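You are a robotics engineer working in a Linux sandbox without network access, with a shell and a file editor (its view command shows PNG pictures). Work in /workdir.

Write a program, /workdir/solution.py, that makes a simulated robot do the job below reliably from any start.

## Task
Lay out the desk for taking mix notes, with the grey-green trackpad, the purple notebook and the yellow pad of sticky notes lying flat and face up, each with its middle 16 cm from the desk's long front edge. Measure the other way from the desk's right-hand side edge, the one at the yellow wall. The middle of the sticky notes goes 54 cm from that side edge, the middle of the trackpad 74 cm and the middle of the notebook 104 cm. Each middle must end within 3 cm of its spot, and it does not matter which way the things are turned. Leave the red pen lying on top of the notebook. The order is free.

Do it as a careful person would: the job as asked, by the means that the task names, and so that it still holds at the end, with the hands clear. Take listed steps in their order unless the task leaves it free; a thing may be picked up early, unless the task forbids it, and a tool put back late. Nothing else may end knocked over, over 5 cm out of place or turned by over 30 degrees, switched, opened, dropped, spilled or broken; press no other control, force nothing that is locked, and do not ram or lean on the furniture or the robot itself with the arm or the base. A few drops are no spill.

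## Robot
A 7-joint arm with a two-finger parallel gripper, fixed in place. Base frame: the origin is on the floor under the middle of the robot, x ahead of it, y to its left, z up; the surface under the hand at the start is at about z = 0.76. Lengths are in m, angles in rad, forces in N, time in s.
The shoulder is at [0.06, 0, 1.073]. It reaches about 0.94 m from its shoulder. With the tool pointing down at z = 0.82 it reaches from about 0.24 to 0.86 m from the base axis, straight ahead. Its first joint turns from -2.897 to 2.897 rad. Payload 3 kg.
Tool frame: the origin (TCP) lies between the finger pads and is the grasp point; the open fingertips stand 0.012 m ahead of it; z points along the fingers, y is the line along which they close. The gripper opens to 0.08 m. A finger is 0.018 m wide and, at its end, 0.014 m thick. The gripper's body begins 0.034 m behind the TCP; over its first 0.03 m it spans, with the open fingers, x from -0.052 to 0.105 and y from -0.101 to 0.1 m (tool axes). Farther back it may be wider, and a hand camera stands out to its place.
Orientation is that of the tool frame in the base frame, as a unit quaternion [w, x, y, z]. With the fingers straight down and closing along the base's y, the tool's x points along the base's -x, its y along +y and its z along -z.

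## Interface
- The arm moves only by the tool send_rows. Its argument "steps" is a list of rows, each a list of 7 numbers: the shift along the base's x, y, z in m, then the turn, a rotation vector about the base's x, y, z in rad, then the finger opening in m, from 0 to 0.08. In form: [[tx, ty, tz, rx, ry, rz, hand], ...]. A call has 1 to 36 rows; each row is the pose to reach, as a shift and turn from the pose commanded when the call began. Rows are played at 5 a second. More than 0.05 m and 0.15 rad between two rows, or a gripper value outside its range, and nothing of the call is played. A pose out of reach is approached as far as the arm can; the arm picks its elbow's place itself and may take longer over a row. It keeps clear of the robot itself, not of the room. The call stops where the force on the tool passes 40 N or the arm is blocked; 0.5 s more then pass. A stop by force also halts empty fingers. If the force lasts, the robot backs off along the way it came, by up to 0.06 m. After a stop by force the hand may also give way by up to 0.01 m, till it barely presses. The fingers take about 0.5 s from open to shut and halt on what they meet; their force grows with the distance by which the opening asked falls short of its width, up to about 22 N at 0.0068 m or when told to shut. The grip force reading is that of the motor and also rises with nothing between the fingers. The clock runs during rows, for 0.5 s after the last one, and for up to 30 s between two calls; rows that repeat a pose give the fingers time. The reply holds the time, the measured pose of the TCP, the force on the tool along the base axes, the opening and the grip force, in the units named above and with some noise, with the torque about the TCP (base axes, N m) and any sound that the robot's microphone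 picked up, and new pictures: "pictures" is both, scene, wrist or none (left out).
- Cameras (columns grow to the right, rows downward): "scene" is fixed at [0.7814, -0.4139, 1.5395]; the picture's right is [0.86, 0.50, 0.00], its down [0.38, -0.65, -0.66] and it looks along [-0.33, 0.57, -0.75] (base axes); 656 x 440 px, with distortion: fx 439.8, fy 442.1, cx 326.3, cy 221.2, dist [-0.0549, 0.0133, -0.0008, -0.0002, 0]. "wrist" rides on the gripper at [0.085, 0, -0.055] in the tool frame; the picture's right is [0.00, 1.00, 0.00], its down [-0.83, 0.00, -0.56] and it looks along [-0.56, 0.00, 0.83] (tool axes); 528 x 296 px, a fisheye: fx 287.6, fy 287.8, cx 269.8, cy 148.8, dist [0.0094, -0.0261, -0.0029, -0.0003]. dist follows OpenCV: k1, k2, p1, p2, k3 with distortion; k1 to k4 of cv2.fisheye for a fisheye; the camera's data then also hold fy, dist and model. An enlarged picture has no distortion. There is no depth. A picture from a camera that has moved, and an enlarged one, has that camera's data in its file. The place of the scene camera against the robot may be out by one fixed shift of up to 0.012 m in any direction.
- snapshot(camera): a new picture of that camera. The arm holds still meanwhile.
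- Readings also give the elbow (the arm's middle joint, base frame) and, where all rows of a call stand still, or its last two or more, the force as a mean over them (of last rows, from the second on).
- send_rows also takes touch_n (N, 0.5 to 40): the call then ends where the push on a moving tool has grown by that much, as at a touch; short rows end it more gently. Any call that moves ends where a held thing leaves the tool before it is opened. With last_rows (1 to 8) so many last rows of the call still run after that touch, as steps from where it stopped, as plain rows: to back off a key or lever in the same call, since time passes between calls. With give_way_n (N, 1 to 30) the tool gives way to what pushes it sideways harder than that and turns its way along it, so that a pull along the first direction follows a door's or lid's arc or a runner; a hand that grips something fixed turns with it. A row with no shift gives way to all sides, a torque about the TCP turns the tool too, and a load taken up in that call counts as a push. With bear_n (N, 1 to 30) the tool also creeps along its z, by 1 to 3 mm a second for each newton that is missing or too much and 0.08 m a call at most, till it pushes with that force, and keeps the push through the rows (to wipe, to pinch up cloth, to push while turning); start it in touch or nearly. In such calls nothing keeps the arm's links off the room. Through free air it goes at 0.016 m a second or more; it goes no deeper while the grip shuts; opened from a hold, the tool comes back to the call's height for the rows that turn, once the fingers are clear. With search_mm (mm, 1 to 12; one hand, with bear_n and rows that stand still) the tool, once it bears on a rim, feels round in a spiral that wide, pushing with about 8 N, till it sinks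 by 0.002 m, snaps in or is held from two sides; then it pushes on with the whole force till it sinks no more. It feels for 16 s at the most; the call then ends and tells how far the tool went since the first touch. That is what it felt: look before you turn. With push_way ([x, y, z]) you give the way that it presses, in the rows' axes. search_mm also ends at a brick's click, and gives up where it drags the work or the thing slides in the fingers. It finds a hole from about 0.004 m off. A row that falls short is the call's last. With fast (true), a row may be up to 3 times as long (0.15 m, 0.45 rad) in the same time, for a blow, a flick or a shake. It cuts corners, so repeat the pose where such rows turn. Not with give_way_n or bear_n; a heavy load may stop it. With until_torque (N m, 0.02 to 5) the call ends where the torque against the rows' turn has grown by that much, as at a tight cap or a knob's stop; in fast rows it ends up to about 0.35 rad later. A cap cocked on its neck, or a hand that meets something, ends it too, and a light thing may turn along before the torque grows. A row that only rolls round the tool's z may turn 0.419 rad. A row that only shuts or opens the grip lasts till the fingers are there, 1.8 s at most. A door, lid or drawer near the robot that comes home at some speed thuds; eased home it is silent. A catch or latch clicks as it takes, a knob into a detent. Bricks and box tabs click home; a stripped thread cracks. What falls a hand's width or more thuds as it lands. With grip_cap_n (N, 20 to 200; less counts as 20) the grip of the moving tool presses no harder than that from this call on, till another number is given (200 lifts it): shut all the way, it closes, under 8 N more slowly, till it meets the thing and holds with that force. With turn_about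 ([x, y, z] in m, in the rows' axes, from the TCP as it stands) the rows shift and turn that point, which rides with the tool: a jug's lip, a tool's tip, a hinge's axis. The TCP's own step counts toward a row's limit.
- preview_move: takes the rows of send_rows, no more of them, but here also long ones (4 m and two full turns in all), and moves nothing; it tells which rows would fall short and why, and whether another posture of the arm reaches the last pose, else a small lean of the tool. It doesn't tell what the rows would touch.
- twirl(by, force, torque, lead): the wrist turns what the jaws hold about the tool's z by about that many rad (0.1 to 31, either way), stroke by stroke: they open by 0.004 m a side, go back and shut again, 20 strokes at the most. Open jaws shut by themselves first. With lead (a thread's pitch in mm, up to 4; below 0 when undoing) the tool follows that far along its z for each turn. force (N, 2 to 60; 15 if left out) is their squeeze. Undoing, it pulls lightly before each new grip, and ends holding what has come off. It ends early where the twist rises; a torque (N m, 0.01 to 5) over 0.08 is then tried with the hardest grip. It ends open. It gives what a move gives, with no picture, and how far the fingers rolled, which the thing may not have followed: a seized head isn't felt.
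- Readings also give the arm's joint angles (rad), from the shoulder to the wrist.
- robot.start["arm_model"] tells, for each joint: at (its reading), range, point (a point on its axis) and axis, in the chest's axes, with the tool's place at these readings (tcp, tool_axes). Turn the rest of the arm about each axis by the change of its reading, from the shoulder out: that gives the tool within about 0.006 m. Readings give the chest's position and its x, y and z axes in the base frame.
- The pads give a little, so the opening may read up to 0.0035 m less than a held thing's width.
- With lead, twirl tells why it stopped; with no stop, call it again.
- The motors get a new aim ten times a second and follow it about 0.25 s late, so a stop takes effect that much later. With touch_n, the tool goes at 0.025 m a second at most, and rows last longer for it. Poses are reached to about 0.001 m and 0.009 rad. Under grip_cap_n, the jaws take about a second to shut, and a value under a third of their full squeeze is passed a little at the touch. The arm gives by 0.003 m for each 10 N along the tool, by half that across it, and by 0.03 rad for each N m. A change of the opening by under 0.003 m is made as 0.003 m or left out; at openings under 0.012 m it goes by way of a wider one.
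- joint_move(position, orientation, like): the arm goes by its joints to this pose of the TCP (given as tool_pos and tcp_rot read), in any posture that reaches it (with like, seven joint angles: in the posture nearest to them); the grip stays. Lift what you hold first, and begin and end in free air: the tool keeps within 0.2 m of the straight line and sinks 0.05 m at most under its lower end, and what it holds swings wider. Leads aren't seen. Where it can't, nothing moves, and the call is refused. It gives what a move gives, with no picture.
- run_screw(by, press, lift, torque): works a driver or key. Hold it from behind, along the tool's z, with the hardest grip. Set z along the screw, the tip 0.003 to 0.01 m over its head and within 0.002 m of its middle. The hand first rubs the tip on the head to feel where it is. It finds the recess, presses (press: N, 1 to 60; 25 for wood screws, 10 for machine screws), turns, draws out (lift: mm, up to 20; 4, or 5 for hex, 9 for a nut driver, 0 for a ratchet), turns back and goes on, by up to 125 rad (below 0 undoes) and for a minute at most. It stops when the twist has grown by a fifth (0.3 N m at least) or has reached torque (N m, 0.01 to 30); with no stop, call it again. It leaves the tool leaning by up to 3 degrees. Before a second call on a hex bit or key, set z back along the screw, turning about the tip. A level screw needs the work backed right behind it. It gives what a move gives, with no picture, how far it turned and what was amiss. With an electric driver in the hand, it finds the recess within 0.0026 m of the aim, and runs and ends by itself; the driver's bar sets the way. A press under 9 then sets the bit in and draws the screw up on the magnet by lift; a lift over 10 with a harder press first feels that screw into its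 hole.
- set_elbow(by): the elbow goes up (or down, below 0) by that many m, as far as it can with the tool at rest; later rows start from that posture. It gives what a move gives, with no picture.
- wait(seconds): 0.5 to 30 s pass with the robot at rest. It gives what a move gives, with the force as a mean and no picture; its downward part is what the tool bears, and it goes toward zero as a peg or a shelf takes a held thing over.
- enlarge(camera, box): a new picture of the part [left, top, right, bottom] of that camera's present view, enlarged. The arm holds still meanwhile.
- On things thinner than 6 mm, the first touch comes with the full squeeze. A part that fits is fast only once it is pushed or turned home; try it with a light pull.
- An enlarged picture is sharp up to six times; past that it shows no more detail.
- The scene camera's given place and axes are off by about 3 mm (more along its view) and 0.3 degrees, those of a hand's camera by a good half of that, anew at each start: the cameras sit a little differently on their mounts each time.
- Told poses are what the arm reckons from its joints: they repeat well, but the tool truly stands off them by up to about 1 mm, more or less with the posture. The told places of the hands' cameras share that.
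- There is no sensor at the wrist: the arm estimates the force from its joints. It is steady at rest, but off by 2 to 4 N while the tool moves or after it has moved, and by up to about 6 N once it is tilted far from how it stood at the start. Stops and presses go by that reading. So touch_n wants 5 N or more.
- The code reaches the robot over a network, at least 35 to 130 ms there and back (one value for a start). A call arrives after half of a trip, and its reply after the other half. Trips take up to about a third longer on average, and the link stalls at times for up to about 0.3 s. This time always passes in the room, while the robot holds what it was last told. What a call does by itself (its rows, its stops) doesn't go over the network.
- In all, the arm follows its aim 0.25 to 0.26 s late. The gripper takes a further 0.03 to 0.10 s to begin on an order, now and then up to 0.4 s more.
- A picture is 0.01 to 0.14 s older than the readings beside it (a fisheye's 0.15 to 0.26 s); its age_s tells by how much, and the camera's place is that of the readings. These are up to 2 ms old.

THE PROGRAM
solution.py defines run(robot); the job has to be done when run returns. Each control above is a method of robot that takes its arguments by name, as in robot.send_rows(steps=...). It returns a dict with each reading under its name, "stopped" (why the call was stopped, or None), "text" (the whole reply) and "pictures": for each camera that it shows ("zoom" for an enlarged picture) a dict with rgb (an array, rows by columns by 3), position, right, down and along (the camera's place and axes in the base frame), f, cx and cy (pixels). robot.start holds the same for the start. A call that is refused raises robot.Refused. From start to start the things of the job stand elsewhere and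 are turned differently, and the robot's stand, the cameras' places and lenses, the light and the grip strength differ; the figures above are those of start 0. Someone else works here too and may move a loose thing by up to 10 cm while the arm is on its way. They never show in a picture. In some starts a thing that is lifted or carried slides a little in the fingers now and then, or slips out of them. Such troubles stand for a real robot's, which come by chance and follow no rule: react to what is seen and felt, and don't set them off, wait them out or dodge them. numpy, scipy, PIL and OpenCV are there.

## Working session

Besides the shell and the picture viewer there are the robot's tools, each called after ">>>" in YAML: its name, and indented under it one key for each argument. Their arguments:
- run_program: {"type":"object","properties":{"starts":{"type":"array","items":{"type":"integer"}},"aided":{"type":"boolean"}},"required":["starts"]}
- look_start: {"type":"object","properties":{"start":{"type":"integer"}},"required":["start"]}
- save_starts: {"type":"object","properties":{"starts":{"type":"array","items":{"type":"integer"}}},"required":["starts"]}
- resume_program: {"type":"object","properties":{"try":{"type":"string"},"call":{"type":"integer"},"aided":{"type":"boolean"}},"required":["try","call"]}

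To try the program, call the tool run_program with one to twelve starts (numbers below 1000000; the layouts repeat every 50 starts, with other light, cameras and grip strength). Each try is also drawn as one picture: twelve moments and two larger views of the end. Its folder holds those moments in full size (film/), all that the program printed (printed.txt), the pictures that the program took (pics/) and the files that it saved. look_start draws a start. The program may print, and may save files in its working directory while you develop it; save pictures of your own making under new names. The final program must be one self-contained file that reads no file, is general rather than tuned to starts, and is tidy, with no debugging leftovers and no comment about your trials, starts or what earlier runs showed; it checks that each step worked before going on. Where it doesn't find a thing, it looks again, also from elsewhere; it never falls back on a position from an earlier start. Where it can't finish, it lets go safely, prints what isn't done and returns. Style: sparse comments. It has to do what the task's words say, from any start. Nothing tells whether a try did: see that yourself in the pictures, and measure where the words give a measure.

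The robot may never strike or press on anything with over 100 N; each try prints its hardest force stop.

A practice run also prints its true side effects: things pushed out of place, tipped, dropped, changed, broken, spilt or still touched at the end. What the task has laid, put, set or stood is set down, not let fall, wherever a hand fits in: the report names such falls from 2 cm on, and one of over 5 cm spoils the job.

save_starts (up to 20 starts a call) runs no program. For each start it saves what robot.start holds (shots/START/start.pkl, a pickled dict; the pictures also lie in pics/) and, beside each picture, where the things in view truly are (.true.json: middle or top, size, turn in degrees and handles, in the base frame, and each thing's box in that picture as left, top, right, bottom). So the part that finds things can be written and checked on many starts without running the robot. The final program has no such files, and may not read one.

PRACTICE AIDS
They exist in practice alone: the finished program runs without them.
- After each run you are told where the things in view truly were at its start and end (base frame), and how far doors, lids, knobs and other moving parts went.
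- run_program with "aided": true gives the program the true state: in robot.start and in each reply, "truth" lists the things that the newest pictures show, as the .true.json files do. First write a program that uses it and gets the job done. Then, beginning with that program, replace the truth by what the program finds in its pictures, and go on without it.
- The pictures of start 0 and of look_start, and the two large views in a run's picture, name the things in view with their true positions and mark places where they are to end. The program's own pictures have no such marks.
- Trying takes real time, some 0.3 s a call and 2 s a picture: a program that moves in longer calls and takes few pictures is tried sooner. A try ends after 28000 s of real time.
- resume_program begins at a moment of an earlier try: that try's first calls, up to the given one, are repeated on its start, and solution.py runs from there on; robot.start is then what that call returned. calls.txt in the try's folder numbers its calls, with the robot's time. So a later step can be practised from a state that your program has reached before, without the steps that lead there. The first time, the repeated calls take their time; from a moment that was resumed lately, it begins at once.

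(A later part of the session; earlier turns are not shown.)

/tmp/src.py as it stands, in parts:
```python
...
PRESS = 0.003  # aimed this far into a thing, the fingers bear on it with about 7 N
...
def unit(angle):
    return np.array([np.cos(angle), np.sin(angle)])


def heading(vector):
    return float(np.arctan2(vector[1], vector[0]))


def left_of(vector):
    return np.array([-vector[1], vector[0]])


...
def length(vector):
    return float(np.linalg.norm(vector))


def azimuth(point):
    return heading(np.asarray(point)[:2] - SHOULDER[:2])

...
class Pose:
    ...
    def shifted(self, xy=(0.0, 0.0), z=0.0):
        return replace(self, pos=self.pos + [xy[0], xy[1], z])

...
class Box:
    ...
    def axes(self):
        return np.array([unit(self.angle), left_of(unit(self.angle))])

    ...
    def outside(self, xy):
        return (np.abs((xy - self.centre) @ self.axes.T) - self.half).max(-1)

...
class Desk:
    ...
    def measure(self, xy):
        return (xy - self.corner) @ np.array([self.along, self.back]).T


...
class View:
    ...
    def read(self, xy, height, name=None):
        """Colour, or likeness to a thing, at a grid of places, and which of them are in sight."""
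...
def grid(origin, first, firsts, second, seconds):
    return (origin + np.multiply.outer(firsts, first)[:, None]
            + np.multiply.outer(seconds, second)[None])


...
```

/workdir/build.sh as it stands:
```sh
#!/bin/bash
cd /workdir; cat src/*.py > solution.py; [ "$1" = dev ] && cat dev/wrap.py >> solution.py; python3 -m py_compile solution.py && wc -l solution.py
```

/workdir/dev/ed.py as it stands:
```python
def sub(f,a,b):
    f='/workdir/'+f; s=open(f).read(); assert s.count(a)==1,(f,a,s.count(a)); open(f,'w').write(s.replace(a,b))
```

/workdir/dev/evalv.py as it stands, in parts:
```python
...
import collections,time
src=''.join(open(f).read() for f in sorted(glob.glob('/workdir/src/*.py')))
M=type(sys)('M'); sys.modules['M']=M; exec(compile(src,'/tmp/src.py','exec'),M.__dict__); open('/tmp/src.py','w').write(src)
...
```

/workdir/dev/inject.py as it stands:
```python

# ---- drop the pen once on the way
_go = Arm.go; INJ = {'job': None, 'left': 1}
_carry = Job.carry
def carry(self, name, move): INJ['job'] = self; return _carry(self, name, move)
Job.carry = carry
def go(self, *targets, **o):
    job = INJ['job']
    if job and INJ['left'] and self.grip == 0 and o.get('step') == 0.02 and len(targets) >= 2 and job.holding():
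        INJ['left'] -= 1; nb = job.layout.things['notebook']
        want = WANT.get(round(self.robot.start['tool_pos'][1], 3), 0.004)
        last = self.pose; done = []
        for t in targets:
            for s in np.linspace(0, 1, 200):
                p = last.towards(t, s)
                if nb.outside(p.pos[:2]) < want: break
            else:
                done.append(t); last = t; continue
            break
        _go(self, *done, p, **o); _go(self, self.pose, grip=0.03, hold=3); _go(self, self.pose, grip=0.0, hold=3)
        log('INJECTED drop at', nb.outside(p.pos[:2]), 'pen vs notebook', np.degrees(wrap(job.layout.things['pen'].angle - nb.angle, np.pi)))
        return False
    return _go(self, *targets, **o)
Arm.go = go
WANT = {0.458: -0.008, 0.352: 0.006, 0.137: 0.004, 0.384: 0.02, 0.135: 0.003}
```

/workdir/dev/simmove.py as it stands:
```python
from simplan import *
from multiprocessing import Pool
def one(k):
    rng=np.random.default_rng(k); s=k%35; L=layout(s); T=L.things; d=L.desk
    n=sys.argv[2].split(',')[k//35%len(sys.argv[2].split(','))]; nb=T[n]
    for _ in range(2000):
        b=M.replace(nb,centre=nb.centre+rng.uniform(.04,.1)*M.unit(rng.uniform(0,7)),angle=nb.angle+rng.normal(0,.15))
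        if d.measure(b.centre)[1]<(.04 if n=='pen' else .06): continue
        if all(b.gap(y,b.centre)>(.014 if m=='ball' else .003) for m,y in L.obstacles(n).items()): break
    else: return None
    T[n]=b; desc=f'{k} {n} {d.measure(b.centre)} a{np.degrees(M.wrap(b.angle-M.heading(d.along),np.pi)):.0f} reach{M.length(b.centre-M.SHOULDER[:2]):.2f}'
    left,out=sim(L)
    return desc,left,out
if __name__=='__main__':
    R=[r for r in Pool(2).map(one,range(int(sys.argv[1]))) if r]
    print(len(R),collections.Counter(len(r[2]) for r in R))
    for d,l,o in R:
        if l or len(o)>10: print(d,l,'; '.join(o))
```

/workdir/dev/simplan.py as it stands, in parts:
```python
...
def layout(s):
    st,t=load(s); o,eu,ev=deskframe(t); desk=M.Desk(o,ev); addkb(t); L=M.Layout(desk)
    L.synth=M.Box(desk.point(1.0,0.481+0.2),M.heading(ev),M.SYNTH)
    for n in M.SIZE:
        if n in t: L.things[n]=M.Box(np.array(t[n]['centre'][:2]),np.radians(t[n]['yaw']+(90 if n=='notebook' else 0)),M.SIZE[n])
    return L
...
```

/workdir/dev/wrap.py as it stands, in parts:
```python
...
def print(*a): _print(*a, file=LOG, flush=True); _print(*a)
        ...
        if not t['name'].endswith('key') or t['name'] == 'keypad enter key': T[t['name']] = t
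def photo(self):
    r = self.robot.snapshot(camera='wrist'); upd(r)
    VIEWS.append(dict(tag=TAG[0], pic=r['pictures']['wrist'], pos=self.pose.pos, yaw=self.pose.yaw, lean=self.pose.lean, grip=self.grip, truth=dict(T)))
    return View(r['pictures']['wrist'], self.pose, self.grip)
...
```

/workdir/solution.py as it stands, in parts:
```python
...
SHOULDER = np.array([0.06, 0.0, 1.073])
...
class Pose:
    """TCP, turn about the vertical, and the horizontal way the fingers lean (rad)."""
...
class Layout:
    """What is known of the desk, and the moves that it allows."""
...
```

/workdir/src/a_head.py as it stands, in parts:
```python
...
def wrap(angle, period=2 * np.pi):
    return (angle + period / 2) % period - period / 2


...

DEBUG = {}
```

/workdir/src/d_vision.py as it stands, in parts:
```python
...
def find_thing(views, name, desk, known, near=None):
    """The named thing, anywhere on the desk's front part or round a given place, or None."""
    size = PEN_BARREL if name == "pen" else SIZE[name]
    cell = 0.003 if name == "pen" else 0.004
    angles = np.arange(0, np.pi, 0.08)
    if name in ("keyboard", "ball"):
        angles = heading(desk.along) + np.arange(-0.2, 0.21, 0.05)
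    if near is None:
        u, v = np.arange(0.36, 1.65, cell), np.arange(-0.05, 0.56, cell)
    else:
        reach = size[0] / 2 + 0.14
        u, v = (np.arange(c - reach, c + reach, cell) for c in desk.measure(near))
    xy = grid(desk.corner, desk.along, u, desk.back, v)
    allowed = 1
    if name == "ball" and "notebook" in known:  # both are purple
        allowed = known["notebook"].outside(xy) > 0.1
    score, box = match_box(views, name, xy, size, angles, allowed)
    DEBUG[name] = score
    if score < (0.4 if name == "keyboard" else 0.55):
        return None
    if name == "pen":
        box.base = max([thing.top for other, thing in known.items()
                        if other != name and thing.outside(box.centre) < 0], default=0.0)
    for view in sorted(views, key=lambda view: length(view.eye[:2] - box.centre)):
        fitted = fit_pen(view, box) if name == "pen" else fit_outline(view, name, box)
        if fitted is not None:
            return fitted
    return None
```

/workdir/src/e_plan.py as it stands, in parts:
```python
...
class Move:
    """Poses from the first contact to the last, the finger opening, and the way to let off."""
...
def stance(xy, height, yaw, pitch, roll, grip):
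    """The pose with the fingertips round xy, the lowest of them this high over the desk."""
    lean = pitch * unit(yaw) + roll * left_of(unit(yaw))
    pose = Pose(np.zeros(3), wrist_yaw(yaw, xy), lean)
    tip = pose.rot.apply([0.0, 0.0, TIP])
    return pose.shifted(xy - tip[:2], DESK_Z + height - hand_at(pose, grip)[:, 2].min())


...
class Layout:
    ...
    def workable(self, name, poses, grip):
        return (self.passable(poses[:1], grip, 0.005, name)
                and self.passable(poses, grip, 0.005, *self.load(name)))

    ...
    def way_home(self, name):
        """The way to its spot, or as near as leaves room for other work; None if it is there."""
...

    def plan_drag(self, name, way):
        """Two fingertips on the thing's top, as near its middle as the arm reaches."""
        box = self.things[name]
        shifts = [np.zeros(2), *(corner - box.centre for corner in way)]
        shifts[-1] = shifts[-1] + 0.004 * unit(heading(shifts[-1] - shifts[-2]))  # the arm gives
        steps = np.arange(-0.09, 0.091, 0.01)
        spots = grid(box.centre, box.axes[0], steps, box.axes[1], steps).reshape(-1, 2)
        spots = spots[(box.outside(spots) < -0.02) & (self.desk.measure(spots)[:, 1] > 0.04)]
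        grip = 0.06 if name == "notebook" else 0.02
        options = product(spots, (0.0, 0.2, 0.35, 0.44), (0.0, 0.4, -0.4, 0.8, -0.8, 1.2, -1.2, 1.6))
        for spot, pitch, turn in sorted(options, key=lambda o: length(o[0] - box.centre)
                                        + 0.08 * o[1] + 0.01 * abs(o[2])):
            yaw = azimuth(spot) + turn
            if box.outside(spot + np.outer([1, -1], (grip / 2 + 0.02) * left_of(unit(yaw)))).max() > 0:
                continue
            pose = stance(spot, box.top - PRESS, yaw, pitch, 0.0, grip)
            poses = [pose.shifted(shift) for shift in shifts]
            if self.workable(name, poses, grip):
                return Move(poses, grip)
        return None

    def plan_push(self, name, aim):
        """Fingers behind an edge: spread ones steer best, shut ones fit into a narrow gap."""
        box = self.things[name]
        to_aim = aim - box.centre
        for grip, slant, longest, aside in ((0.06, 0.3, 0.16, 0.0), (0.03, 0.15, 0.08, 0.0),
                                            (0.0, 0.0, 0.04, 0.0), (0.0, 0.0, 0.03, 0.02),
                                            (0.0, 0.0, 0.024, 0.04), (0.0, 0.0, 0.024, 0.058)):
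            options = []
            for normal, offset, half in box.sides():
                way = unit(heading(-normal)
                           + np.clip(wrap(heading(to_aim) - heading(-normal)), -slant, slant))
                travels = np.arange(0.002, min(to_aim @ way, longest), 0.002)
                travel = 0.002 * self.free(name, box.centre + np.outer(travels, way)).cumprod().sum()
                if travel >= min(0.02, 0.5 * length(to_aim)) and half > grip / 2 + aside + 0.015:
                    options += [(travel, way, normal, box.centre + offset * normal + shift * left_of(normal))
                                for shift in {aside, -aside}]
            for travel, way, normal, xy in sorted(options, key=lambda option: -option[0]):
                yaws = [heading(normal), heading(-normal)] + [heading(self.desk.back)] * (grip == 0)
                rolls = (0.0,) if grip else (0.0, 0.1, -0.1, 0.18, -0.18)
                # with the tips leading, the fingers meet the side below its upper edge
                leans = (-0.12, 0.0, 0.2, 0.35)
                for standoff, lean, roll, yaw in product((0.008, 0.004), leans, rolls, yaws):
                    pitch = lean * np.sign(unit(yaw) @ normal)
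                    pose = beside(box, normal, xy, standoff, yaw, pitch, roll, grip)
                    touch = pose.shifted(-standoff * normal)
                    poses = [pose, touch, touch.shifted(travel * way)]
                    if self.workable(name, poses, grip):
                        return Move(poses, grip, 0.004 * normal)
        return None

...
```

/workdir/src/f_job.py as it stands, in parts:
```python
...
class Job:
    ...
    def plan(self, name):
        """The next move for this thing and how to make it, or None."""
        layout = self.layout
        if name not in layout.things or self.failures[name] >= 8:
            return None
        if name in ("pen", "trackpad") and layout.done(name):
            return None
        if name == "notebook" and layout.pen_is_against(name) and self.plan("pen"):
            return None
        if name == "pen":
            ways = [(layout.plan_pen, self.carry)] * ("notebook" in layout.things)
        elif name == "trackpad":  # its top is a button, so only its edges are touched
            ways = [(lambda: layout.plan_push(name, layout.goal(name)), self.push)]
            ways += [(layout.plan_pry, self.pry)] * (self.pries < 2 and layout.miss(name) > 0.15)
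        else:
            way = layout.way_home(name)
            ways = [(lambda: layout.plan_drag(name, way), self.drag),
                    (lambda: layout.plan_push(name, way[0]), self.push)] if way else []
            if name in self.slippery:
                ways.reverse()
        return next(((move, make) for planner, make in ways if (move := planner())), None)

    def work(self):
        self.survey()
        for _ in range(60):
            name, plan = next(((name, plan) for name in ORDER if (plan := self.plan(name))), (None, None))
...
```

```bash
cd /workdir/dev && python3 - <<'E'
from ed import sub
s=open('/workdir/src/e_plan.py').read()
a=s[s.index('    def plan_drag'):s.index('    def plan_push')]
sub('src/e_plan.py',a,'''    def plan_drag(self, name, way, grip):
        """Two fingertips on the thing's top, as near its middle as the arm reaches."""
        box = self.things[name]
        shifts = [np.zeros(2), *(corner - box.centre for corner in way)]
        shifts[-1] = shifts[-1] + 0.004 * unit(heading(shifts[-1] - shifts[-2]))  # the arm gives
        if grip == 0:  # under shut fingers it swings round, so it is only fetched nearer
            shifts = [shifts[0], shifts[1] * min(1.0, 0.08 / length(shifts[1]))]
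        steps = np.arange(-0.09, 0.091, 0.01)
        spots = grid(box.centre, box.axes[0], steps, box.axes[1], steps).reshape(-1, 2)
        spots = spots[(box.outside(spots) < -0.015) & (self.desk.measure(spots)[:, 1] > 0.04)]
        turns = (0.0, 0.4, -0.4, 0.8, -0.8, 1.2, -1.2, 1.6)
        for spot, pitch, turn in sorted(
                product(spots, (0.0, 0.2, 0.35, 0.44), turns),
                key=lambda o: length(o[0] - box.centre) + 0.08 * o[1] + 0.01 * abs(o[2])):
            yaw = azimuth(spot) + turn
            spread = (grip / 2 + 0.02) * left_of(unit(yaw))
            if max(box.outside(spot + spread), box.outside(spot - spread)) > 0:
                continue
            pose = stance(spot, box.top - PRESS, yaw, pitch, 0.0, grip)
            poses = [pose.shifted(shift) for shift in shifts]
            if self.workable(name, poses, grip):
                return Move(poses, grip)
        return None

''')
sub('src/f_job.py','''            way = layout.way_home(name)
            ways = [(lambda: layout.plan_drag(name, way), self.drag),
                    (lambda: layout.plan_push(name, way[0]), self.push)] if way else []
            if name in self.slippery:
                ways.reverse()
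''','''            way = layout.way_home(name)
            if way is None:
                return None
            spread = 0.06 if name == "notebook" else 0.02
            ways = [(lambda: layout.plan_drag(name, way, spread), self.drag),
                    (lambda: layout.plan_push(name, way[0]), self.push)]
            if name in self.slippery:
                ways.reverse()
            ways.append((lambda: layout.plan_drag(name, way, 0.0), self.drag))
''')
E
cat > t1.py <<'E'
import sys; sys.argv=['',0,"notebook,pen,trackpad,sticky notes"]
from simmove import *
for d,l,o in Pool(2).map(one,[9,10,26,163,166,289,290]): print(d,l,'; '.join(o)[:250])
E
python3 t1.py; grep -h "^drag notebook" ../runs/0{18,19,21,24,25,26}*/log.txt | grep -v lean0.00 | cut -c1-100
```

```text
9 notebook [1.412 0.161] a76 reach0.94 [] drag not[1.08 0.16] g6 l0.44 off0.08; carr pen[1.08 0.16] g4 l0.00; drag not[1.04 0.16] g6 l0.00 off0.00; drag sti[0.54 0.16] g2 l0.00 off0.00; pry tra[0.73 0.4 ] g0 l0.21 y1.6; push tra[0.75 0.36] g0 l0.35 y-0.0; push tra[0.76 0.2 ] g6 l0.35 y-0.4; 
10 notebook [1.379 0.199] a83 reach0.98 ['notebook', 'pen'] carr pen[0.92 0.09] g4 l0.00; drag sti[0.54 0.16] g2 l0.00 off0.00 5s; pry tra[0.73 0.4 ] g0 l0.21 y1.6 5s; push tra[0.75 0.36] g0 l0.35 y0.0 6s; push tra[0.76 0.2 ] g6 l0.35 y-0.4 4s; push tra[0.73 0.18] g6 l0.12 y1.2 4s; push tra[0.74 0.16] g6 l0.1
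26 notebook [1.439 0.166] a-80 reach0.94 [] drag not[1.36 0.16] g0 l0.44 off0.08 4s; drag not[1.07 0.16] g6 l0.44 off0.01; carr pen[1.07 0.16] g4 l0.00; drag sti[0.54 0.16] g2 l0.00 off0.00; push tra[0.73 0.23] g6 l0.12 y1.6; drag not[1.04 0.16] g6 l0.00 off0.00; push tra[0.74 0.16] g6 l0.12 y
163 notebook [1.352 0.322] a-82 reach0.97 [] drag not[1.32 0.25] g0 l0.44 off0.11 5s; drag not[1.04 0.16] g6 l0.44 off0.03 bend; carr pen[1.04 0.16] g4 l0.00; drag sti[0.54 0.16] g2 l0.00 off0.00; pry tra[0.73 0.4 ] g0 l0.21 y1.6; push tra[0.75 0.36] g0 l0.35 y-0.0; push tra[0.76 0.2 ] g6 l0.35
166 notebook [1.447 0.202] a-79 reach0.97 [] drag not[1.37 0.19] g0 l0.44 off0.11 5s; drag not[1.07 0.16] g6 l0.44 off0.03; carr pen[1.07 0.16] g4 l0.00; drag sti[0.54 0.16] g2 l0.00 off0.00; push tra[0.73 0.23] g6 l0.12 y1.6; drag not[1.04 0.16] g6 l0.00 off0.00; push tra[0.74 0.16] g6 l0.12 y
289 notebook [1.385 0.271] a88 reach0.97 ['notebook', 'pen'] carr pen[0.9  0.07] g4 l0.00 6s; drag sti[0.54 0.16] g2 l0.00 off0.00 5s; pry tra[0.73 0.4 ] g0 l0.21 y1.6 6s; push tra[0.75 0.36] g0 l0.35 y-0.0 4s; push tra[0.76 0.2 ] g6 l0.35 y-0.4 4s; push tra[0.73 0.18] g6 l0.12 y1.2 4s; carr pen[0.88 0.17] g4 
290 notebook [1.345 0.199] a74 reach0.95 [] carr pen[0.93 0.1 ] g4 l0.00; drag not[1.27 0.19] g0 l0.44 off0.10 4s; drag not[1.04 0.16] g6 l0.44 off0.02; carr pen[1.04 0.16] g4 l0.00; drag sti[0.54 0.16] g2 l0.00 off0.00; pry tra[0.73 0.4 ] g0 l0.21 y1.6; push tra[0.75 0.36] g0 l0.35 y0.0; push
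drag notebook t31 [1.322 0.234]-2->[1.022 0.145] g0.06 lean0.44 yaw0.87
drag notebook t28 [1.305 0.222]-2->[1.162 0.145] g0.06 lean0.44 yaw0.92
drag notebook t33 [1.346 0.166]-2->[1.062 0.157] g0.06 lean0.44 yaw0.99
drag notebook t32 [1.314 0.187]-2->[1.081 0.147] g0.06 lean0.44 yaw1.04
drag notebook t58 [1.255 0.171]-2->[1.012 0.146] g0.06 lean0.44 yaw0.92
drag notebook t32 [1.383 0.097]-2->[1.031 0.148] g0.06 lean0.44 yaw1.09
drag notebook t26 [1.222 0.201]-2->[1.104 0.157] g0.06 lean0.20 yaw0.92
drag notebook t56 [1.251 0.177]-2->[1.012 0.146] g0.06 lean0.44 yaw0.91
drag notebook t31 [1.39  0.108]-2->[1.044 0.159] g0.06 lean0.20 yaw1.11
drag notebook t27 [1.222 0.2  ]-2->[1.104 0.157] g0.06 lean0.20 yaw0.92
drag notebook t28 [1.209 0.194]-2->[1.034 0.158] g0.06 lean0.20 yaw0.92
drag notebook t29 [1.257 0.188]-2->[1.154 0.157] g0.06 lean0.20 yaw0.87
drag notebook t26 [1.281 0.224]-2->[1.033 0.156] g0.06 lean0.35 yaw0.90
drag notebook t32 [1.262 0.2  ]-2->[1.032 0.156] g0.06 lean0.44 yaw0.95
drag notebook t70 [1.211 0.177]-3->[0.993 0.185] g0.06 lean0.44 yaw0.80
drag notebook t40 [1.218 0.147]-2->[1.034 0.159] g0.06 lean0.20 yaw0.91
drag notebook t34 [1.325 0.221]-2->[1.033 0.157] g0.06 lean0.35 yaw0.98
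```

```bash
cd /workdir && cat > dev/inject2.py <<'E'

_plan_drag = Layout.plan_drag; _reach = Pose.in_reach; FAR = {}
def plan_drag(self, name, way, grip):
    if name != 'notebook' or length(self.things[name].centre - FAR.setdefault('at', self.things[name].centre)) > 0.03 or length(FAR['at'] - SHOULDER[:2]) < 0.82: return _plan_drag(self, name, way, grip)
    if grip: return None
    near = length(FAR['at'] - SHOULDER[:2]) - 0.09
    Pose.in_reach = lambda p: _reach(p) and length(p.pos[:2] - SHOULDER[:2]) < near and length(p.lean) > 0.4
    try: return _plan_drag(self, name, way, grip)
    finally: Pose.in_reach = _reach
Layout.plan_drag = plan_drag
E
sed -i 's/^WANT = .*/WANT = {}/' dev/inject.py; ./build.sh dev && cat dev/inject.py dev/inject2.py >> solution.py
```

```text
1148 solution.py
```

>>> run_program:
  starts: [82,69,110,76]
  aided: true

```text
start 82: the program ran to its end; ended at 283 s after 180 calls; force stops 0; side effects: none; picture: runs/029_start82/film.png
truly, at the start (base frame, m): trackpad middle [0.682, 0.162, 0.765], turned -89.0 degrees; desk front top [0.57, 0.32, 0.76], turned -90.0 degrees; notebook middle [0.486, 0.59, 0.766], turned -90.0 degrees; pen middle [0.462, 0.416, 0.765], turned 1.0 degrees; sticky notes middle [0.61, -0.197, 0.765], turned -144.0 degrees; trackpad click plate middle [0.68, 0.161, 0.768], slid to -0.0 (shut 0.0, open 0.001); main click button middle [0.757, -0.067, 0.776], slid to -0.0 (shut 0.0, open 0.001); menu click button middle [0.76, -0.129, 0.776], slid to -0.0 (shut 0.0, open 0.001); trackball ball middle [0.803, -0.095, 0.795], turned -90.0 degrees; trackball middle [0.798, -0.098, 0.776], turned -88.0 degrees; cassette middle [0.49, -0.38, 0.766], turned -83.0 degrees;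 cassette middle [0.61, -0.39, 0.766], turned -102.0 degrees
truly, at the end (base frame, m): trackpad middle [0.571, 0.072, 0.765], turned -91.0 degrees; desk front top [0.57, 0.32, 0.76], turned -90.0 degrees; notebook middle [0.569, 0.37, 0.766], turned -90.0 degrees; pen middle [0.567, 0.368, 0.778], turned 0.0 degrees; sticky notes middle [0.571, -0.126, 0.765], turned -144.0 degrees; menu click button middle [0.76, -0.129, 0.776], slid to -0.0 (shut 0.0, open 0.001); main click button middle [0.757, -0.067, 0.776], slid to -0.0 (shut 0.0, open 0.001); trackpad click plate middle [0.569, 0.072, 0.768], slid to -0.0 (shut 0.0, open 0.001); trackball ball middle [0.803, -0.095, 0.795], turned -90.0 degrees; trackball middle [0.798, -0.098, 0.776], turned -88.0 degrees; cassette middle [0.61, -0.39, 0.766], turned -102.0 degrees; cassette middle [0.49, -0.38, 0.766], turned -83.0 degrees; backup drive middle [0.75, -0.425, 0.765], turned -82.0 degrees; keypad enter key middle [0.788, 0.163, 0.767], slid to -0.0 (shut 0.0, open 0.001); treble b key middle [0.943, 0.015, 0.817], turned to -0.0 degrees (shut 0.0, open 3.0); highest c key middle [0.952, -0.006, 0.817], turned to -0.0 degrees (shut 0.0, open 3.0)
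truly, parts that move: trackpad click plate slides from 0 (shut) to 1 (open) mm: -0 at the start, -0 to -0 on the way, -0 at the end; main click button slides from 0 (shut) to 1 (open) mm: -0 at the start, -0 to -0 on the way, -0 at the end; menu click button slides from 0 (shut) to 1 (open) mm: -0 at the start, -0 to -0 on the way, -0 at the end; cassette lid turns from 0 (shut) to 100 (open) degrees: 0.3 at the start, 0.3 to 0.3 on the way, 0.3 at the end; tape rewind key slides from 0 (shut) to 3 (open) mm: -0 at the start, -0 to -0 on the way, -0 at the end; treble e key turns from 0 (shut) to 3 (open) degrees: -0 at the start, -0 to -0 on the way, -0 at the end; treble d key turns from 0 (shut) to 3 (open) degrees: -0 at the start, -0 to -0 on the way, -0 at the end; treble f key turns from 0 (shut) to 3 (open) degrees: -0 at the start, -0 to -0 on the way, -0 at the end
Pen: it did not arrive in the fingers.
Pen: someone may have moved the pen.
The desk is laid out.

start 69: the program ran to its end; ended at 293 s after 180 calls; force stops 0; side effects: none; picture: runs/029_start69/film.png
truly, at the start (base frame, m): trackpad middle [0.838, 0.115, 0.765], turned -90.0 degrees; desk front top [0.57, 0.37, 0.76], turned -90.0 degrees; notebook middle [0.6, 0.639, 0.766], turned -90.0 degrees; pen middle [0.63, 0.372, 0.765], turned 111.0 degrees; sticky notes middle [0.645, -0.086, 0.765], turned -58.0 degrees; cassette middle [0.49, -0.33, 0.766], turned -83.0 degrees; cassette middle [0.61, -0.34, 0.766], turned -102.0 degrees; tape rewind key middle [0.458, -0.478, 0.81], slid to -0.0 (shut 0.0, open 0.003); menu click button middle [0.76, -0.079, 0.776], slid to -0.0 (shut 0.0, open 0.001); tape play key middle [0.458, -0.522, 0.81], slid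 to -0.0 (shut 0.0, open 0.003); main click button middle [0.757, -0.017, 0.776], slid to -0.0 (shut 0.0, open 0.001); cassette lid middle [0.552, -0.522, 0.815], turned to 0.3 degrees (shut 0.0, open 100.0); trackball ball middle [0.803, -0.045, 0.795], turned -90.0 degrees; cassette player middle [0.562, -0.522, 0.787], turned -90.0 degrees; backup drive middle [0.75, -0.375, 0.765], turned -82.0 degrees; tape stop key middle [0.458, -0.566, 0.81], slid to -0.0 (shut 0.0, open 0.003)
truly, at the end (base frame, m): trackpad middle [0.57, 0.126, 0.765], turned -110.0 degrees; desk front top [0.57, 0.37, 0.76], turned -90.0 degrees; notebook middle [0.568, 0.429, 0.766], turned -88.0 degrees; pen middle [0.569, 0.426, 0.778], turned -179.0 degrees; sticky notes middle [0.568, -0.072, 0.765], turned -58.0 degrees; menu click button middle [0.76, -0.079, 0.776], slid to -0.0 (shut 0.0, open 0.001); main click button middle [0.757, -0.017, 0.776], slid to -0.0 (shut 0.0, open 0.001); trackpad click plate middle [0.568, 0.127, 0.768], slid to -0.0 (shut 0.0, open 0.001); trackball ball middle [0.803, -0.045, 0.795], turned -90.0 degrees; trackball middle [0.798, -0.048, 0.776], turned -88.0 degrees; cassette middle [0.49, -0.33, 0.766], turned -83.0 degrees; cassette middle [0.61, -0.34, 0.766], turned -102.0 degrees; backup drive middle [0.75, -0.375, 0.765], turned -82.0 degrees; treble b key middle [0.943, 0.065, 0.817], turned to -0.0 degrees (shut 0.0, open 3.0); highest c key middle [0.952, 0.044, 0.817], turned to -0.0 degrees (shut 0.0, open 3.0); keypad enter key middle [0.783, 0.239, 0.767], slid to -0.0 (shut 0.0, open 0.001)
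truly, parts that move: tape rewind key slides from 0 (shut) to 3 (open) mm: -0 at the start, -0 to -0 on the way, -0 at the end; menu click button slides from 0 (shut) to 1 (open) mm: -0 at the start, -0 to -0 on the way, -0 at the end; tape play key slides from 0 (shut) to 3 (open) mm: -0 at the start, -0 to -0 on the way, -0 at the end; main click button slides from 0 (shut) to 1 (open) mm: -0 at the start, -0 to -0 on the way, -0 at the end; cassette lid turns from 0 (shut) to 100 (open) degrees: 0.3 at the start, 0.3 to 0.3 on the way, 0.3 at the end; tape stop key slides from 0 (shut) to 3 (open) mm: -0 at the start, -0 to -0 on the way, -0 at the end; tape eject key turns from 0 (shut) to 12 (open) degrees: -0 at the start, -0 to -0 on the way, -0 at the end; copy button slides from 0 (shut) to 2 (open) mm: -0 at the start, -0 to -0 on the way, -0 at the end
Pen: it did not arrive in the fingers.
The desk is laid out.

start 110: the program ran to its end; ended at 280 s after 165 calls; force stops 0; side effects: none; picture: runs/029_start110/film.png
truly, at the start (base frame, m): trackpad middle [0.838, 0.165, 0.765], turned -90.0 degrees; desk front top [0.57, 0.42, 0.76], turned -90.0 degrees; notebook middle [0.598, 0.712, 0.766], turned -90.0 degrees; pen middle [0.536, 0.487, 0.765], turned -15.0 degrees; sticky notes middle [0.643, -0.022, 0.765], turned -164.0 degrees
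truly, at the end (base frame, m): trackpad middle [0.571, 0.169, 0.765], turned -110.0 degrees; desk front top [0.57, 0.42, 0.76], turned -90.0 degrees; notebook middle [0.568, 0.472, 0.766], turned -87.0 degrees; pen middle [0.568, 0.467, 0.778], turned 3.0 degrees; sticky notes middle [0.568, -0.027, 0.765], turned -164.0 degrees; menu click button middle [0.761, -0.03, 0.776], slid to -0.0 (shut 0.0, open 0.001); main click button middle [0.758, 0.032, 0.776], slid to -0.0 (shut 0.0, open 0.001); trackpad click plate middle [0.569, 0.17, 0.768], slid to -0.0 (shut 0.0, open 0.001); trackball ball middle [0.804, 0.004, 0.795], turned -91.0 degrees; trackball middle [0.799, 0.001, 0.776], turned -88.0 degrees; cassette middle [0.61, -0.29, 0.766], turned -102.0 degrees; cassette middle [0.49, -0.28, 0.766], turned -83.0 degrees; backup drive middle [0.75, -0.325, 0.765], turned -82.0 degrees; treble b key middle [0.943, 0.115, 0.817], turned to -0.0 degrees (shut 0.0, open 3.0); highest c key middle [0.952, 0.094, 0.817], turned to -0.0 degrees (shut 0.0, open 3.0); keypad enter key middle [0.783, 0.288, 0.767], slid to -0.0 (shut 0.0, open 0.001)
truly, parts that move: tape rewind key slides from 0 (shut) to 3 (open) mm: -0 at the start, -0 to -0 on the way, -0 at the end; tape play key slides from 0 (shut) to 3 (open) mm: -0 at the start, -0 to -0 on the way, -0 at the end; cassette lid turns from 0 (shut) to 100 (open) degrees: 0.3 at the start, 0.3 to 0.3 on the way, 0.3 at the end; copy button slides from 0 (shut) to 2 (open) mm: -0 at the start, -0 to -0 on the way, -0 at the end; keypad enter key slides from 0 (shut) to 1 (open) mm: -0 at the start, -0 to -0 on the way, -0 at the end; keypad tab key slides from 0 (shut) to 1 (open) mm: -0 at the start, -0 to -0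 on the way, -0 at the end; keypad full-stop key slides from 0 (shut) to 1 (open) mm: -0 at the start, -0 to -0 on the way, -0 at the end; keypad equals key slides from 0 (shut) to 1 (open) mm: -0 at the start, -0 to -0 on the way, -0 at the end
Pen: it did not arrive in the fingers.
The desk is laid out.

start 76: the program ran to its end; ended at 264 s after 157 calls; force stops 0; side effects: none; picture: runs/029_start76/film.png
truly, at the start (base frame, m): trackpad middle [0.633, 0.26, 0.765], turned -90.0 degrees; desk front top [0.52, 0.37, 0.76], turned -90.0 degrees; notebook middle [0.531, 0.75, 0.766], turned -90.0 degrees; pen middle [0.522, 0.033, 0.765], turned 95.0 degrees; sticky notes middle [0.593, -0.082, 0.765], turned -179.0 degrees; trackpad click plate middle [0.631, 0.26, 0.768], slid to -0.0 (shut 0.0, open 0.001); keypad enter key middle [0.738, 0.212, 0.767], slid to -0.0 (shut 0.0, open 0.001); main click button middle [0.707, -0.017, 0.776], slid to -0.0 (shut 0.0, open 0.001); keypad full-stop key middle [0.738, 0.231, 0.767], slid to -0.0 (shut 0.0, open 0.001); keypad zero key middle [0.738, 0.258, 0.767], slid to -0.0 (shut 0.0, open 0.001); keypad tab key middle [0.756, 0.213, 0.767], slid to -0.0 (shut 0.0, open 0.001); keypad three key middle [0.756, 0.231, 0.767], slid to -0.0 (shut 0.0, open 0.001); keypad two key middle [0.756, 0.249, 0.767], slid to -0.0 (shut 0.0, open 0.001); right arrow key middle [0.737, 0.29, 0.767], slid to -0.0 (shut 0.0, open 0.001); keypad one key middle [0.756, 0.267, 0.767], slid to -0.0 (shut 0.0, open 0.001); keypad equals key middle [0.775, 0.213, 0.768], slid to -0.0 (shut 0.0, open 0.001)
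truly, at the end (base frame, m): trackpad middle [0.522, 0.127, 0.765], turned -86.0 degrees; desk front top [0.52, 0.37, 0.76], turned -90.0 degrees; notebook middle [0.522, 0.43, 0.766], turned -80.0 degrees; pen middle [0.519, 0.426, 0.778], turned 11.0 degrees; sticky notes middle [0.519, -0.074, 0.765], turned -179.0 degrees; menu click button middle [0.71, -0.079, 0.776], slid to -0.0 (shut 0.0, open 0.001); main click button middle [0.707, -0.017, 0.776], slid to -0.0 (shut 0.0, open 0.001); trackpad click plate middle [0.52, 0.126, 0.768], slid to -0.0 (shut 0.0, open 0.001); trackball ball middle [0.753, -0.045, 0.795], turned -90.0 degrees; trackball middle [0.748, -0.048, 0.776], turned -88.0 degrees; cassette middle [0.56, -0.34, 0.766], turned -102.0 degrees; cassette middle [0.44, -0.33, 0.766], turned -83.0 degrees; backup drive middle [0.7, -0.375, 0.765], turned -82.0 degrees; keypad enter key middle [0.738, 0.212, 0.767], slid to -0.0 (shut 0.0, open 0.001); treble b key middle [0.893, 0.065, 0.817], turned to -0.0 degrees (shut 0.0, open 3.0); keypad tab key middle [0.756, 0.213, 0.767], slid to -0.0 (shut 0.0, open 0.001)
truly, parts that move: trackpad click plate slides from 0 (shut) to 1 (open) mm: -0 at the start, -0 to -0 on the way, -0 at the end; keypad enter key slides from 0 (shut) to 1 (open) mm: -0 at the start, -0 to -0 on the way, -0 at the end; main click button slides from 0 (shut) to 1 (open) mm: -0 at the start, -0 to -0 on the way, -0 at the end; keypad full-stop key slides from 0 (shut) to 1 (open) mm: -0 at the start, -0 to -0 on the way, -0 at the end; keypad zero key slides from 0 (shut) to 1 (open) mm: -0 at the start, -0 to -0 on the way, -0 at the end; keypad tab key slides from 0 (shut) to 1 (open) mm: -0 at the start, -0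 to -0 on the way, -0 at the end; keypad three key slides from 0 (shut) to 1 (open) mm: -0 at the start, -0 to -0 on the way, -0 at the end; keypad two key slides from 0 (shut) to 1 (open) mm: -0 at the start, -0 to -0 on the way, -0 at the end
Pen: it did not arrive in the fingers.
The desk is laid out.
```

```bash
cd /workdir && python3 dev/brief.py; for s in 110 76; do echo == $s; grep -vE "resync|pushed|keyboard|ball" runs/029_start$s/log.txt | sed -n '6,34p' | cut -c1-110 | sed '/drag sticky/,$d'; done
```

```text
== 029_start69 dr:no dr:no ca:pe ca:pe dr:no dr:st pr:tr pu:tr pu:tr pu:tr pu:tr {'no': 0.9, 'tr': 0.98, 'st': 1.17, 'pe': 1.07, 'ke': 0.78, 'ba': 1.06} kb [('1.02  0.423', '1')] [('1.044 0.425', '-1')]
      spot notebook v5 [1.243 0.194] 89 s0.90 err [-9. -0.] -1
      desk [ 0.411 -0.614] [1.    0.004] err [array([ 6., -1.]), array([ 6., -3.])] synth 0.481 views 6
      INJECTED drop at 0.003573766460023012 pen vs notebook -71.36764412934988
      Pen: it did not arrive in the fingers.
      The desk is laid out.
== 029_start76 dr:no dr:no ca:pe ca:pe dr:st pu:tr dr:no pu:tr pu:tr {'no': 1.14, 'tr': 0.92, 'st': 1.25, 'pe': 1.27, 'ke': 0.83, 'ba': 1.09} kb [('1.024 0.421', '1')] [('1.024 0.421', '1')]
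      spot notebook v4 FAILED 0.33
      INJECTED drop at 0.0038932964842368634 pen vs notebook 84.78179772434764
      Pen: it did not arrive in the fingers.
      The desk is laid out.
== 029_start82 dr:no ca:pe dr:no ca:pe dr:no ca:pe dr:no dr:st pu:tr pu:tr pu:tr {'no': 1.14, 'tr': 1.14, 'st': 1.1, 'pe': 1.22, 'ke': 0.69, 'ba': 1.06} kb [('1.03  0.423', '1')] [('1.029 0.424', '1')]
      INJECTED drop at 0.0034787616021122736 pen vs notebook 1.9196713259635911
      Pen: it did not arrive in the fingers.
      MOVED? pen v25 z0.026 true shift 0.08915676909144664
      Pen: someone may have moved the pen.
      The desk is laid out.
== 029_start110 ca:pe dr:no dr:no ca:pe dr:st pr:tr pu:tr pu:tr pu:tr pu:tr {'no': 0.65, 'tr': 1.0, 'st': 1.19, 'pe': 1.18, 'ke': 0.83, 'ba': 1.06} kb [('1.03  0.423', '1')] [('1.052 0.425', '-1')]
      INJECTED drop at 0.2943956325806852 pen vs notebook -14.147732282058776
      Pen: it did not arrive in the fingers.
      The desk is laid out.
== 110
  spot notebook v5 [1.277 0.191] 90 s1.31 err [-4.  2.] -0
  spot pen v6 [1.055 0.129] 75 s1.30 err [-1.  3.] 1
carry pen t26 [1.055 0.129]-5->[0.905 0.089] g0.036 lean0.00 yaw-0.25
   lower 0.3 F[1.0, -0.1, 2.1] w0.036
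INJECTED drop at 0.2943956325806852 pen vs notebook -14.147732282058776
Pen: it did not arrive in the fingers.
  spot pen v10 [0.904 0.088] 75 s1.27 err [-0.  2.] -1
  spot notebook v11 [1.276 0.19 ] 90 s1.31 err [-6.  1.] -0
drag notebook t57 [1.212 0.127]-2->[1.132 0.117] g0.0 lean0.44 yaw0.93
   lower 4.3 F[-3.0, -3.4, 11.0] w0.0
   dragged F[-0.9, 8.4, 18.5] off[1.2 5.1 4.2]
  spot notebook v15 [1.203 0.177] -87 s1.23 err [-4.  2.] 0
  spot pen v17 [0.904 0.087] 76 s1.30 err [0. 1.] -0
drag notebook t82 [1.201 0.175]-2->[1.034 0.158] g0.06 lean0.20 yaw0.88
   lower 3.5 F[-1.8, -3.0, 5.5] w0.06
   dragged F[-1.0, 9.4, 17.3] off[1.7 5.3 3.5]
  spot notebook v21 [1.038 0.16 ] -87 s1.19 err [-4.  1.] 0
  spot pen v22 [0.904 0.088] 75 s1.31 err [-0.  1.] -1
carry pen t103 [0.904 0.088]-5->[1.038 0.16 ] g0.036 lean0.00 yaw-0.26
   lower 0.2 F[-0.1, 0.4, 0.2] w0.036
   lower 0.0 F[-0.2, -0.5, 1.0] w0.0087
  spot pen v27 [1.036 0.162] -87 s1.32 err [0. 3.] 0
  spot sticky notes v28 [0.545 0.232] 16 s1.28 err [-2. -1.] 0
== 76
desk [ 0.362 -0.615] [1.    0.001] err [array([5., 2.]), array([5., 1.])] synth 0.48 views 6
  spot notebook v6 [1.359 0.171] -90 s1.31 err [-6.  1.] 0
  spot pen v7 [0.648 0.158] 5 s1.28 err [ 1. -3.] 0
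drag notebook t35 [1.294 0.098]-2->[1.214 0.095] g0.0 lean0.44 yaw1.04
   lower 4.7 F[-2.8, -2.8, 10.2] w0.0
   dragged F[0.0, 6.3, 18.1] off[0.2 6.2 4.6]
  spot notebook v11 [1.295 0.154] -79 s1.22 err [-5.  2.] -0
  spot pen v12 [0.648 0.158] 6 s1.27 err [ 1. -3.] 1
drag notebook t60 [1.293 0.152]-2->[1.054 0.138] g0.06 lean0.20 yaw0.98
   lower 3.9 F[-2.5, -2.6, 7.8] w0.0596
   dragged F[-1.6, 7.3, 16.9] off[1.8 4.8 3.7]
  spot notebook v16 [1.057 0.137] -79 s1.17 err [-4.  1.] -0
  spot pen v17 [0.649 0.158] 6 s1.29 err [ 1. -3.] 1
carry pen t86 [0.649 0.158]-5->[1.057 0.137] g0.036 lean0.00 yaw1.67
   lower 0.0 F[-1.7, -0.4, 1.8] w0.0359
INJECTED drop at 0.0038932964842368634 pen vs notebook 84.78179772434764
Pen: it did not arrive in the fingers.
  spot pen v21 [0.975 0.143] 3 s1.30 err [ 3. -0.] -1
  spot notebook v22 [1.057 0.137] -79 s1.14 err [-3.  0.] -0
carry pen t115 [0.975 0.143]-5->[1.057 0.137] g0.036 lean0.00 yaw1.62
   lower -0.4 F[-3.2, -0.8, 0.7] w0.0363
   lower 1.0 F[-2.3, -1.5, 3.2] w0.0089
  spot pen v27 [1.056 0.136] -79 s1.27 err [1. 1.] 0
  spot sticky notes v28 [0.531 0.23 ] -89 s1.29 err [-1. -1.] 1
```

```bash
cd /workdir/dev && python3 - <<'E'
from ed import sub
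sub('src/a_head.py','\nDEBUG = {}\n','\n')
sub('src/d_vision.py','    DEBUG[name] = score\n','')
hook='''
DEBUG = {}; _match_box = match_box
def match_box(views, name, *a):
    r = _match_box(views, name, *a); DEBUG[name] = r[0]; return r
'''
open('/workdir/dev/hook.py','w').write(hook)
sub('dev/wrap.py','def photo(self):',hook+'def photo(self):')
sub('dev/evalv.py',"sorted(glob.glob('/workdir/src/*.py')))","sorted(glob.glob('/workdir/src/*.py'))+['/workdir/dev/hook.py'])")
E
cd ..; ./build.sh; python3 -m pyflakes solution.py; python3 -m pycodestyle --max-line-length=100 solution.py | head; awk 'length>100{print FILENAME":"FNR": "$0}' src/*.py; for w in $(grep -oE "^(def |class )?[A-Za-z_]+|    def [a-z_]+" solution.py | awk '{print $NF}' | sort -u); do c=$(grep -cw $w solution.py); [ $c -lt 2 ] && echo unused $w; done
```

```text
1070 solution.py
src/b_arm.py:99:             pose.pos = np.array([*target[:2], DESK_Z]) - distance * sight - pose.rot.apply(self.camera_at)
src/d_vision.py:51:                 (0, TIP), (0.015, TIP), (0, -0.006), (0.027, -0.022), (0.027, -0.034), (0.01, -0.034)))]
src/d_vision.py:109:     slopes = np.stack([ndimage.gaussian_filter(floor, 2, order)[seen] for order in ((1, 0), (0, 1))], 1)
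src/e_plan.py:68:                 and length(self.things["pen"].centre - self.things["notebook"].centre) < 0.022 + tolerance)
src/e_plan.py:111:         free = self.desk.measure(centres)[..., 1] > min(0.07, self.desk.measure(box.centre)[1] - 0.002)
src/e_plan.py:114:             free &= box.gap(other, centres) > (min(0.01, now - 0.002) if now > 0.006 else now - 0.006)
src/e_plan.py:157:         way = self.route(name, places[0]) or list(places[self.in_line(name, box.centre, places)][:1])
src/e_plan.py:199:                 travel = 0.002 * self.free(name, box.centre + np.outer(travels, way)).cumprod().sum()
src/e_plan.py:201:                     options += [(travel, way, normal, box.centre + offset * normal + shift * left_of(normal))
src/e_plan.py:278:         stops = [replace(notebook, centre=c) for c in np.linspace(notebook.centre, self.goal("notebook"), 6)]
src/f_job.py:34:             ends.append(find_side_edge([self.view(target, distance, 0.6, heading(-rough.along))], rough))
src/f_job.py:67:         for (v, distance, tilt), u in product(((0.2, 0.5, 0.15), (0.3, 0.4, 0.45)), (1.35, 1.05, 0.8, 0.55)):
src/f_job.py:120:             name, plan = next(((name, plan) for name in ORDER if (plan := self.plan(name))), (None, None))
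src/f_job.py:143:                 if not self.arm.go(move.poses[0].shifted(z=height), grip=move.grip, step=step, hold=1):
unused their
python3.13: No module named pyflakes
python3.13: No module named pycodestyle
```

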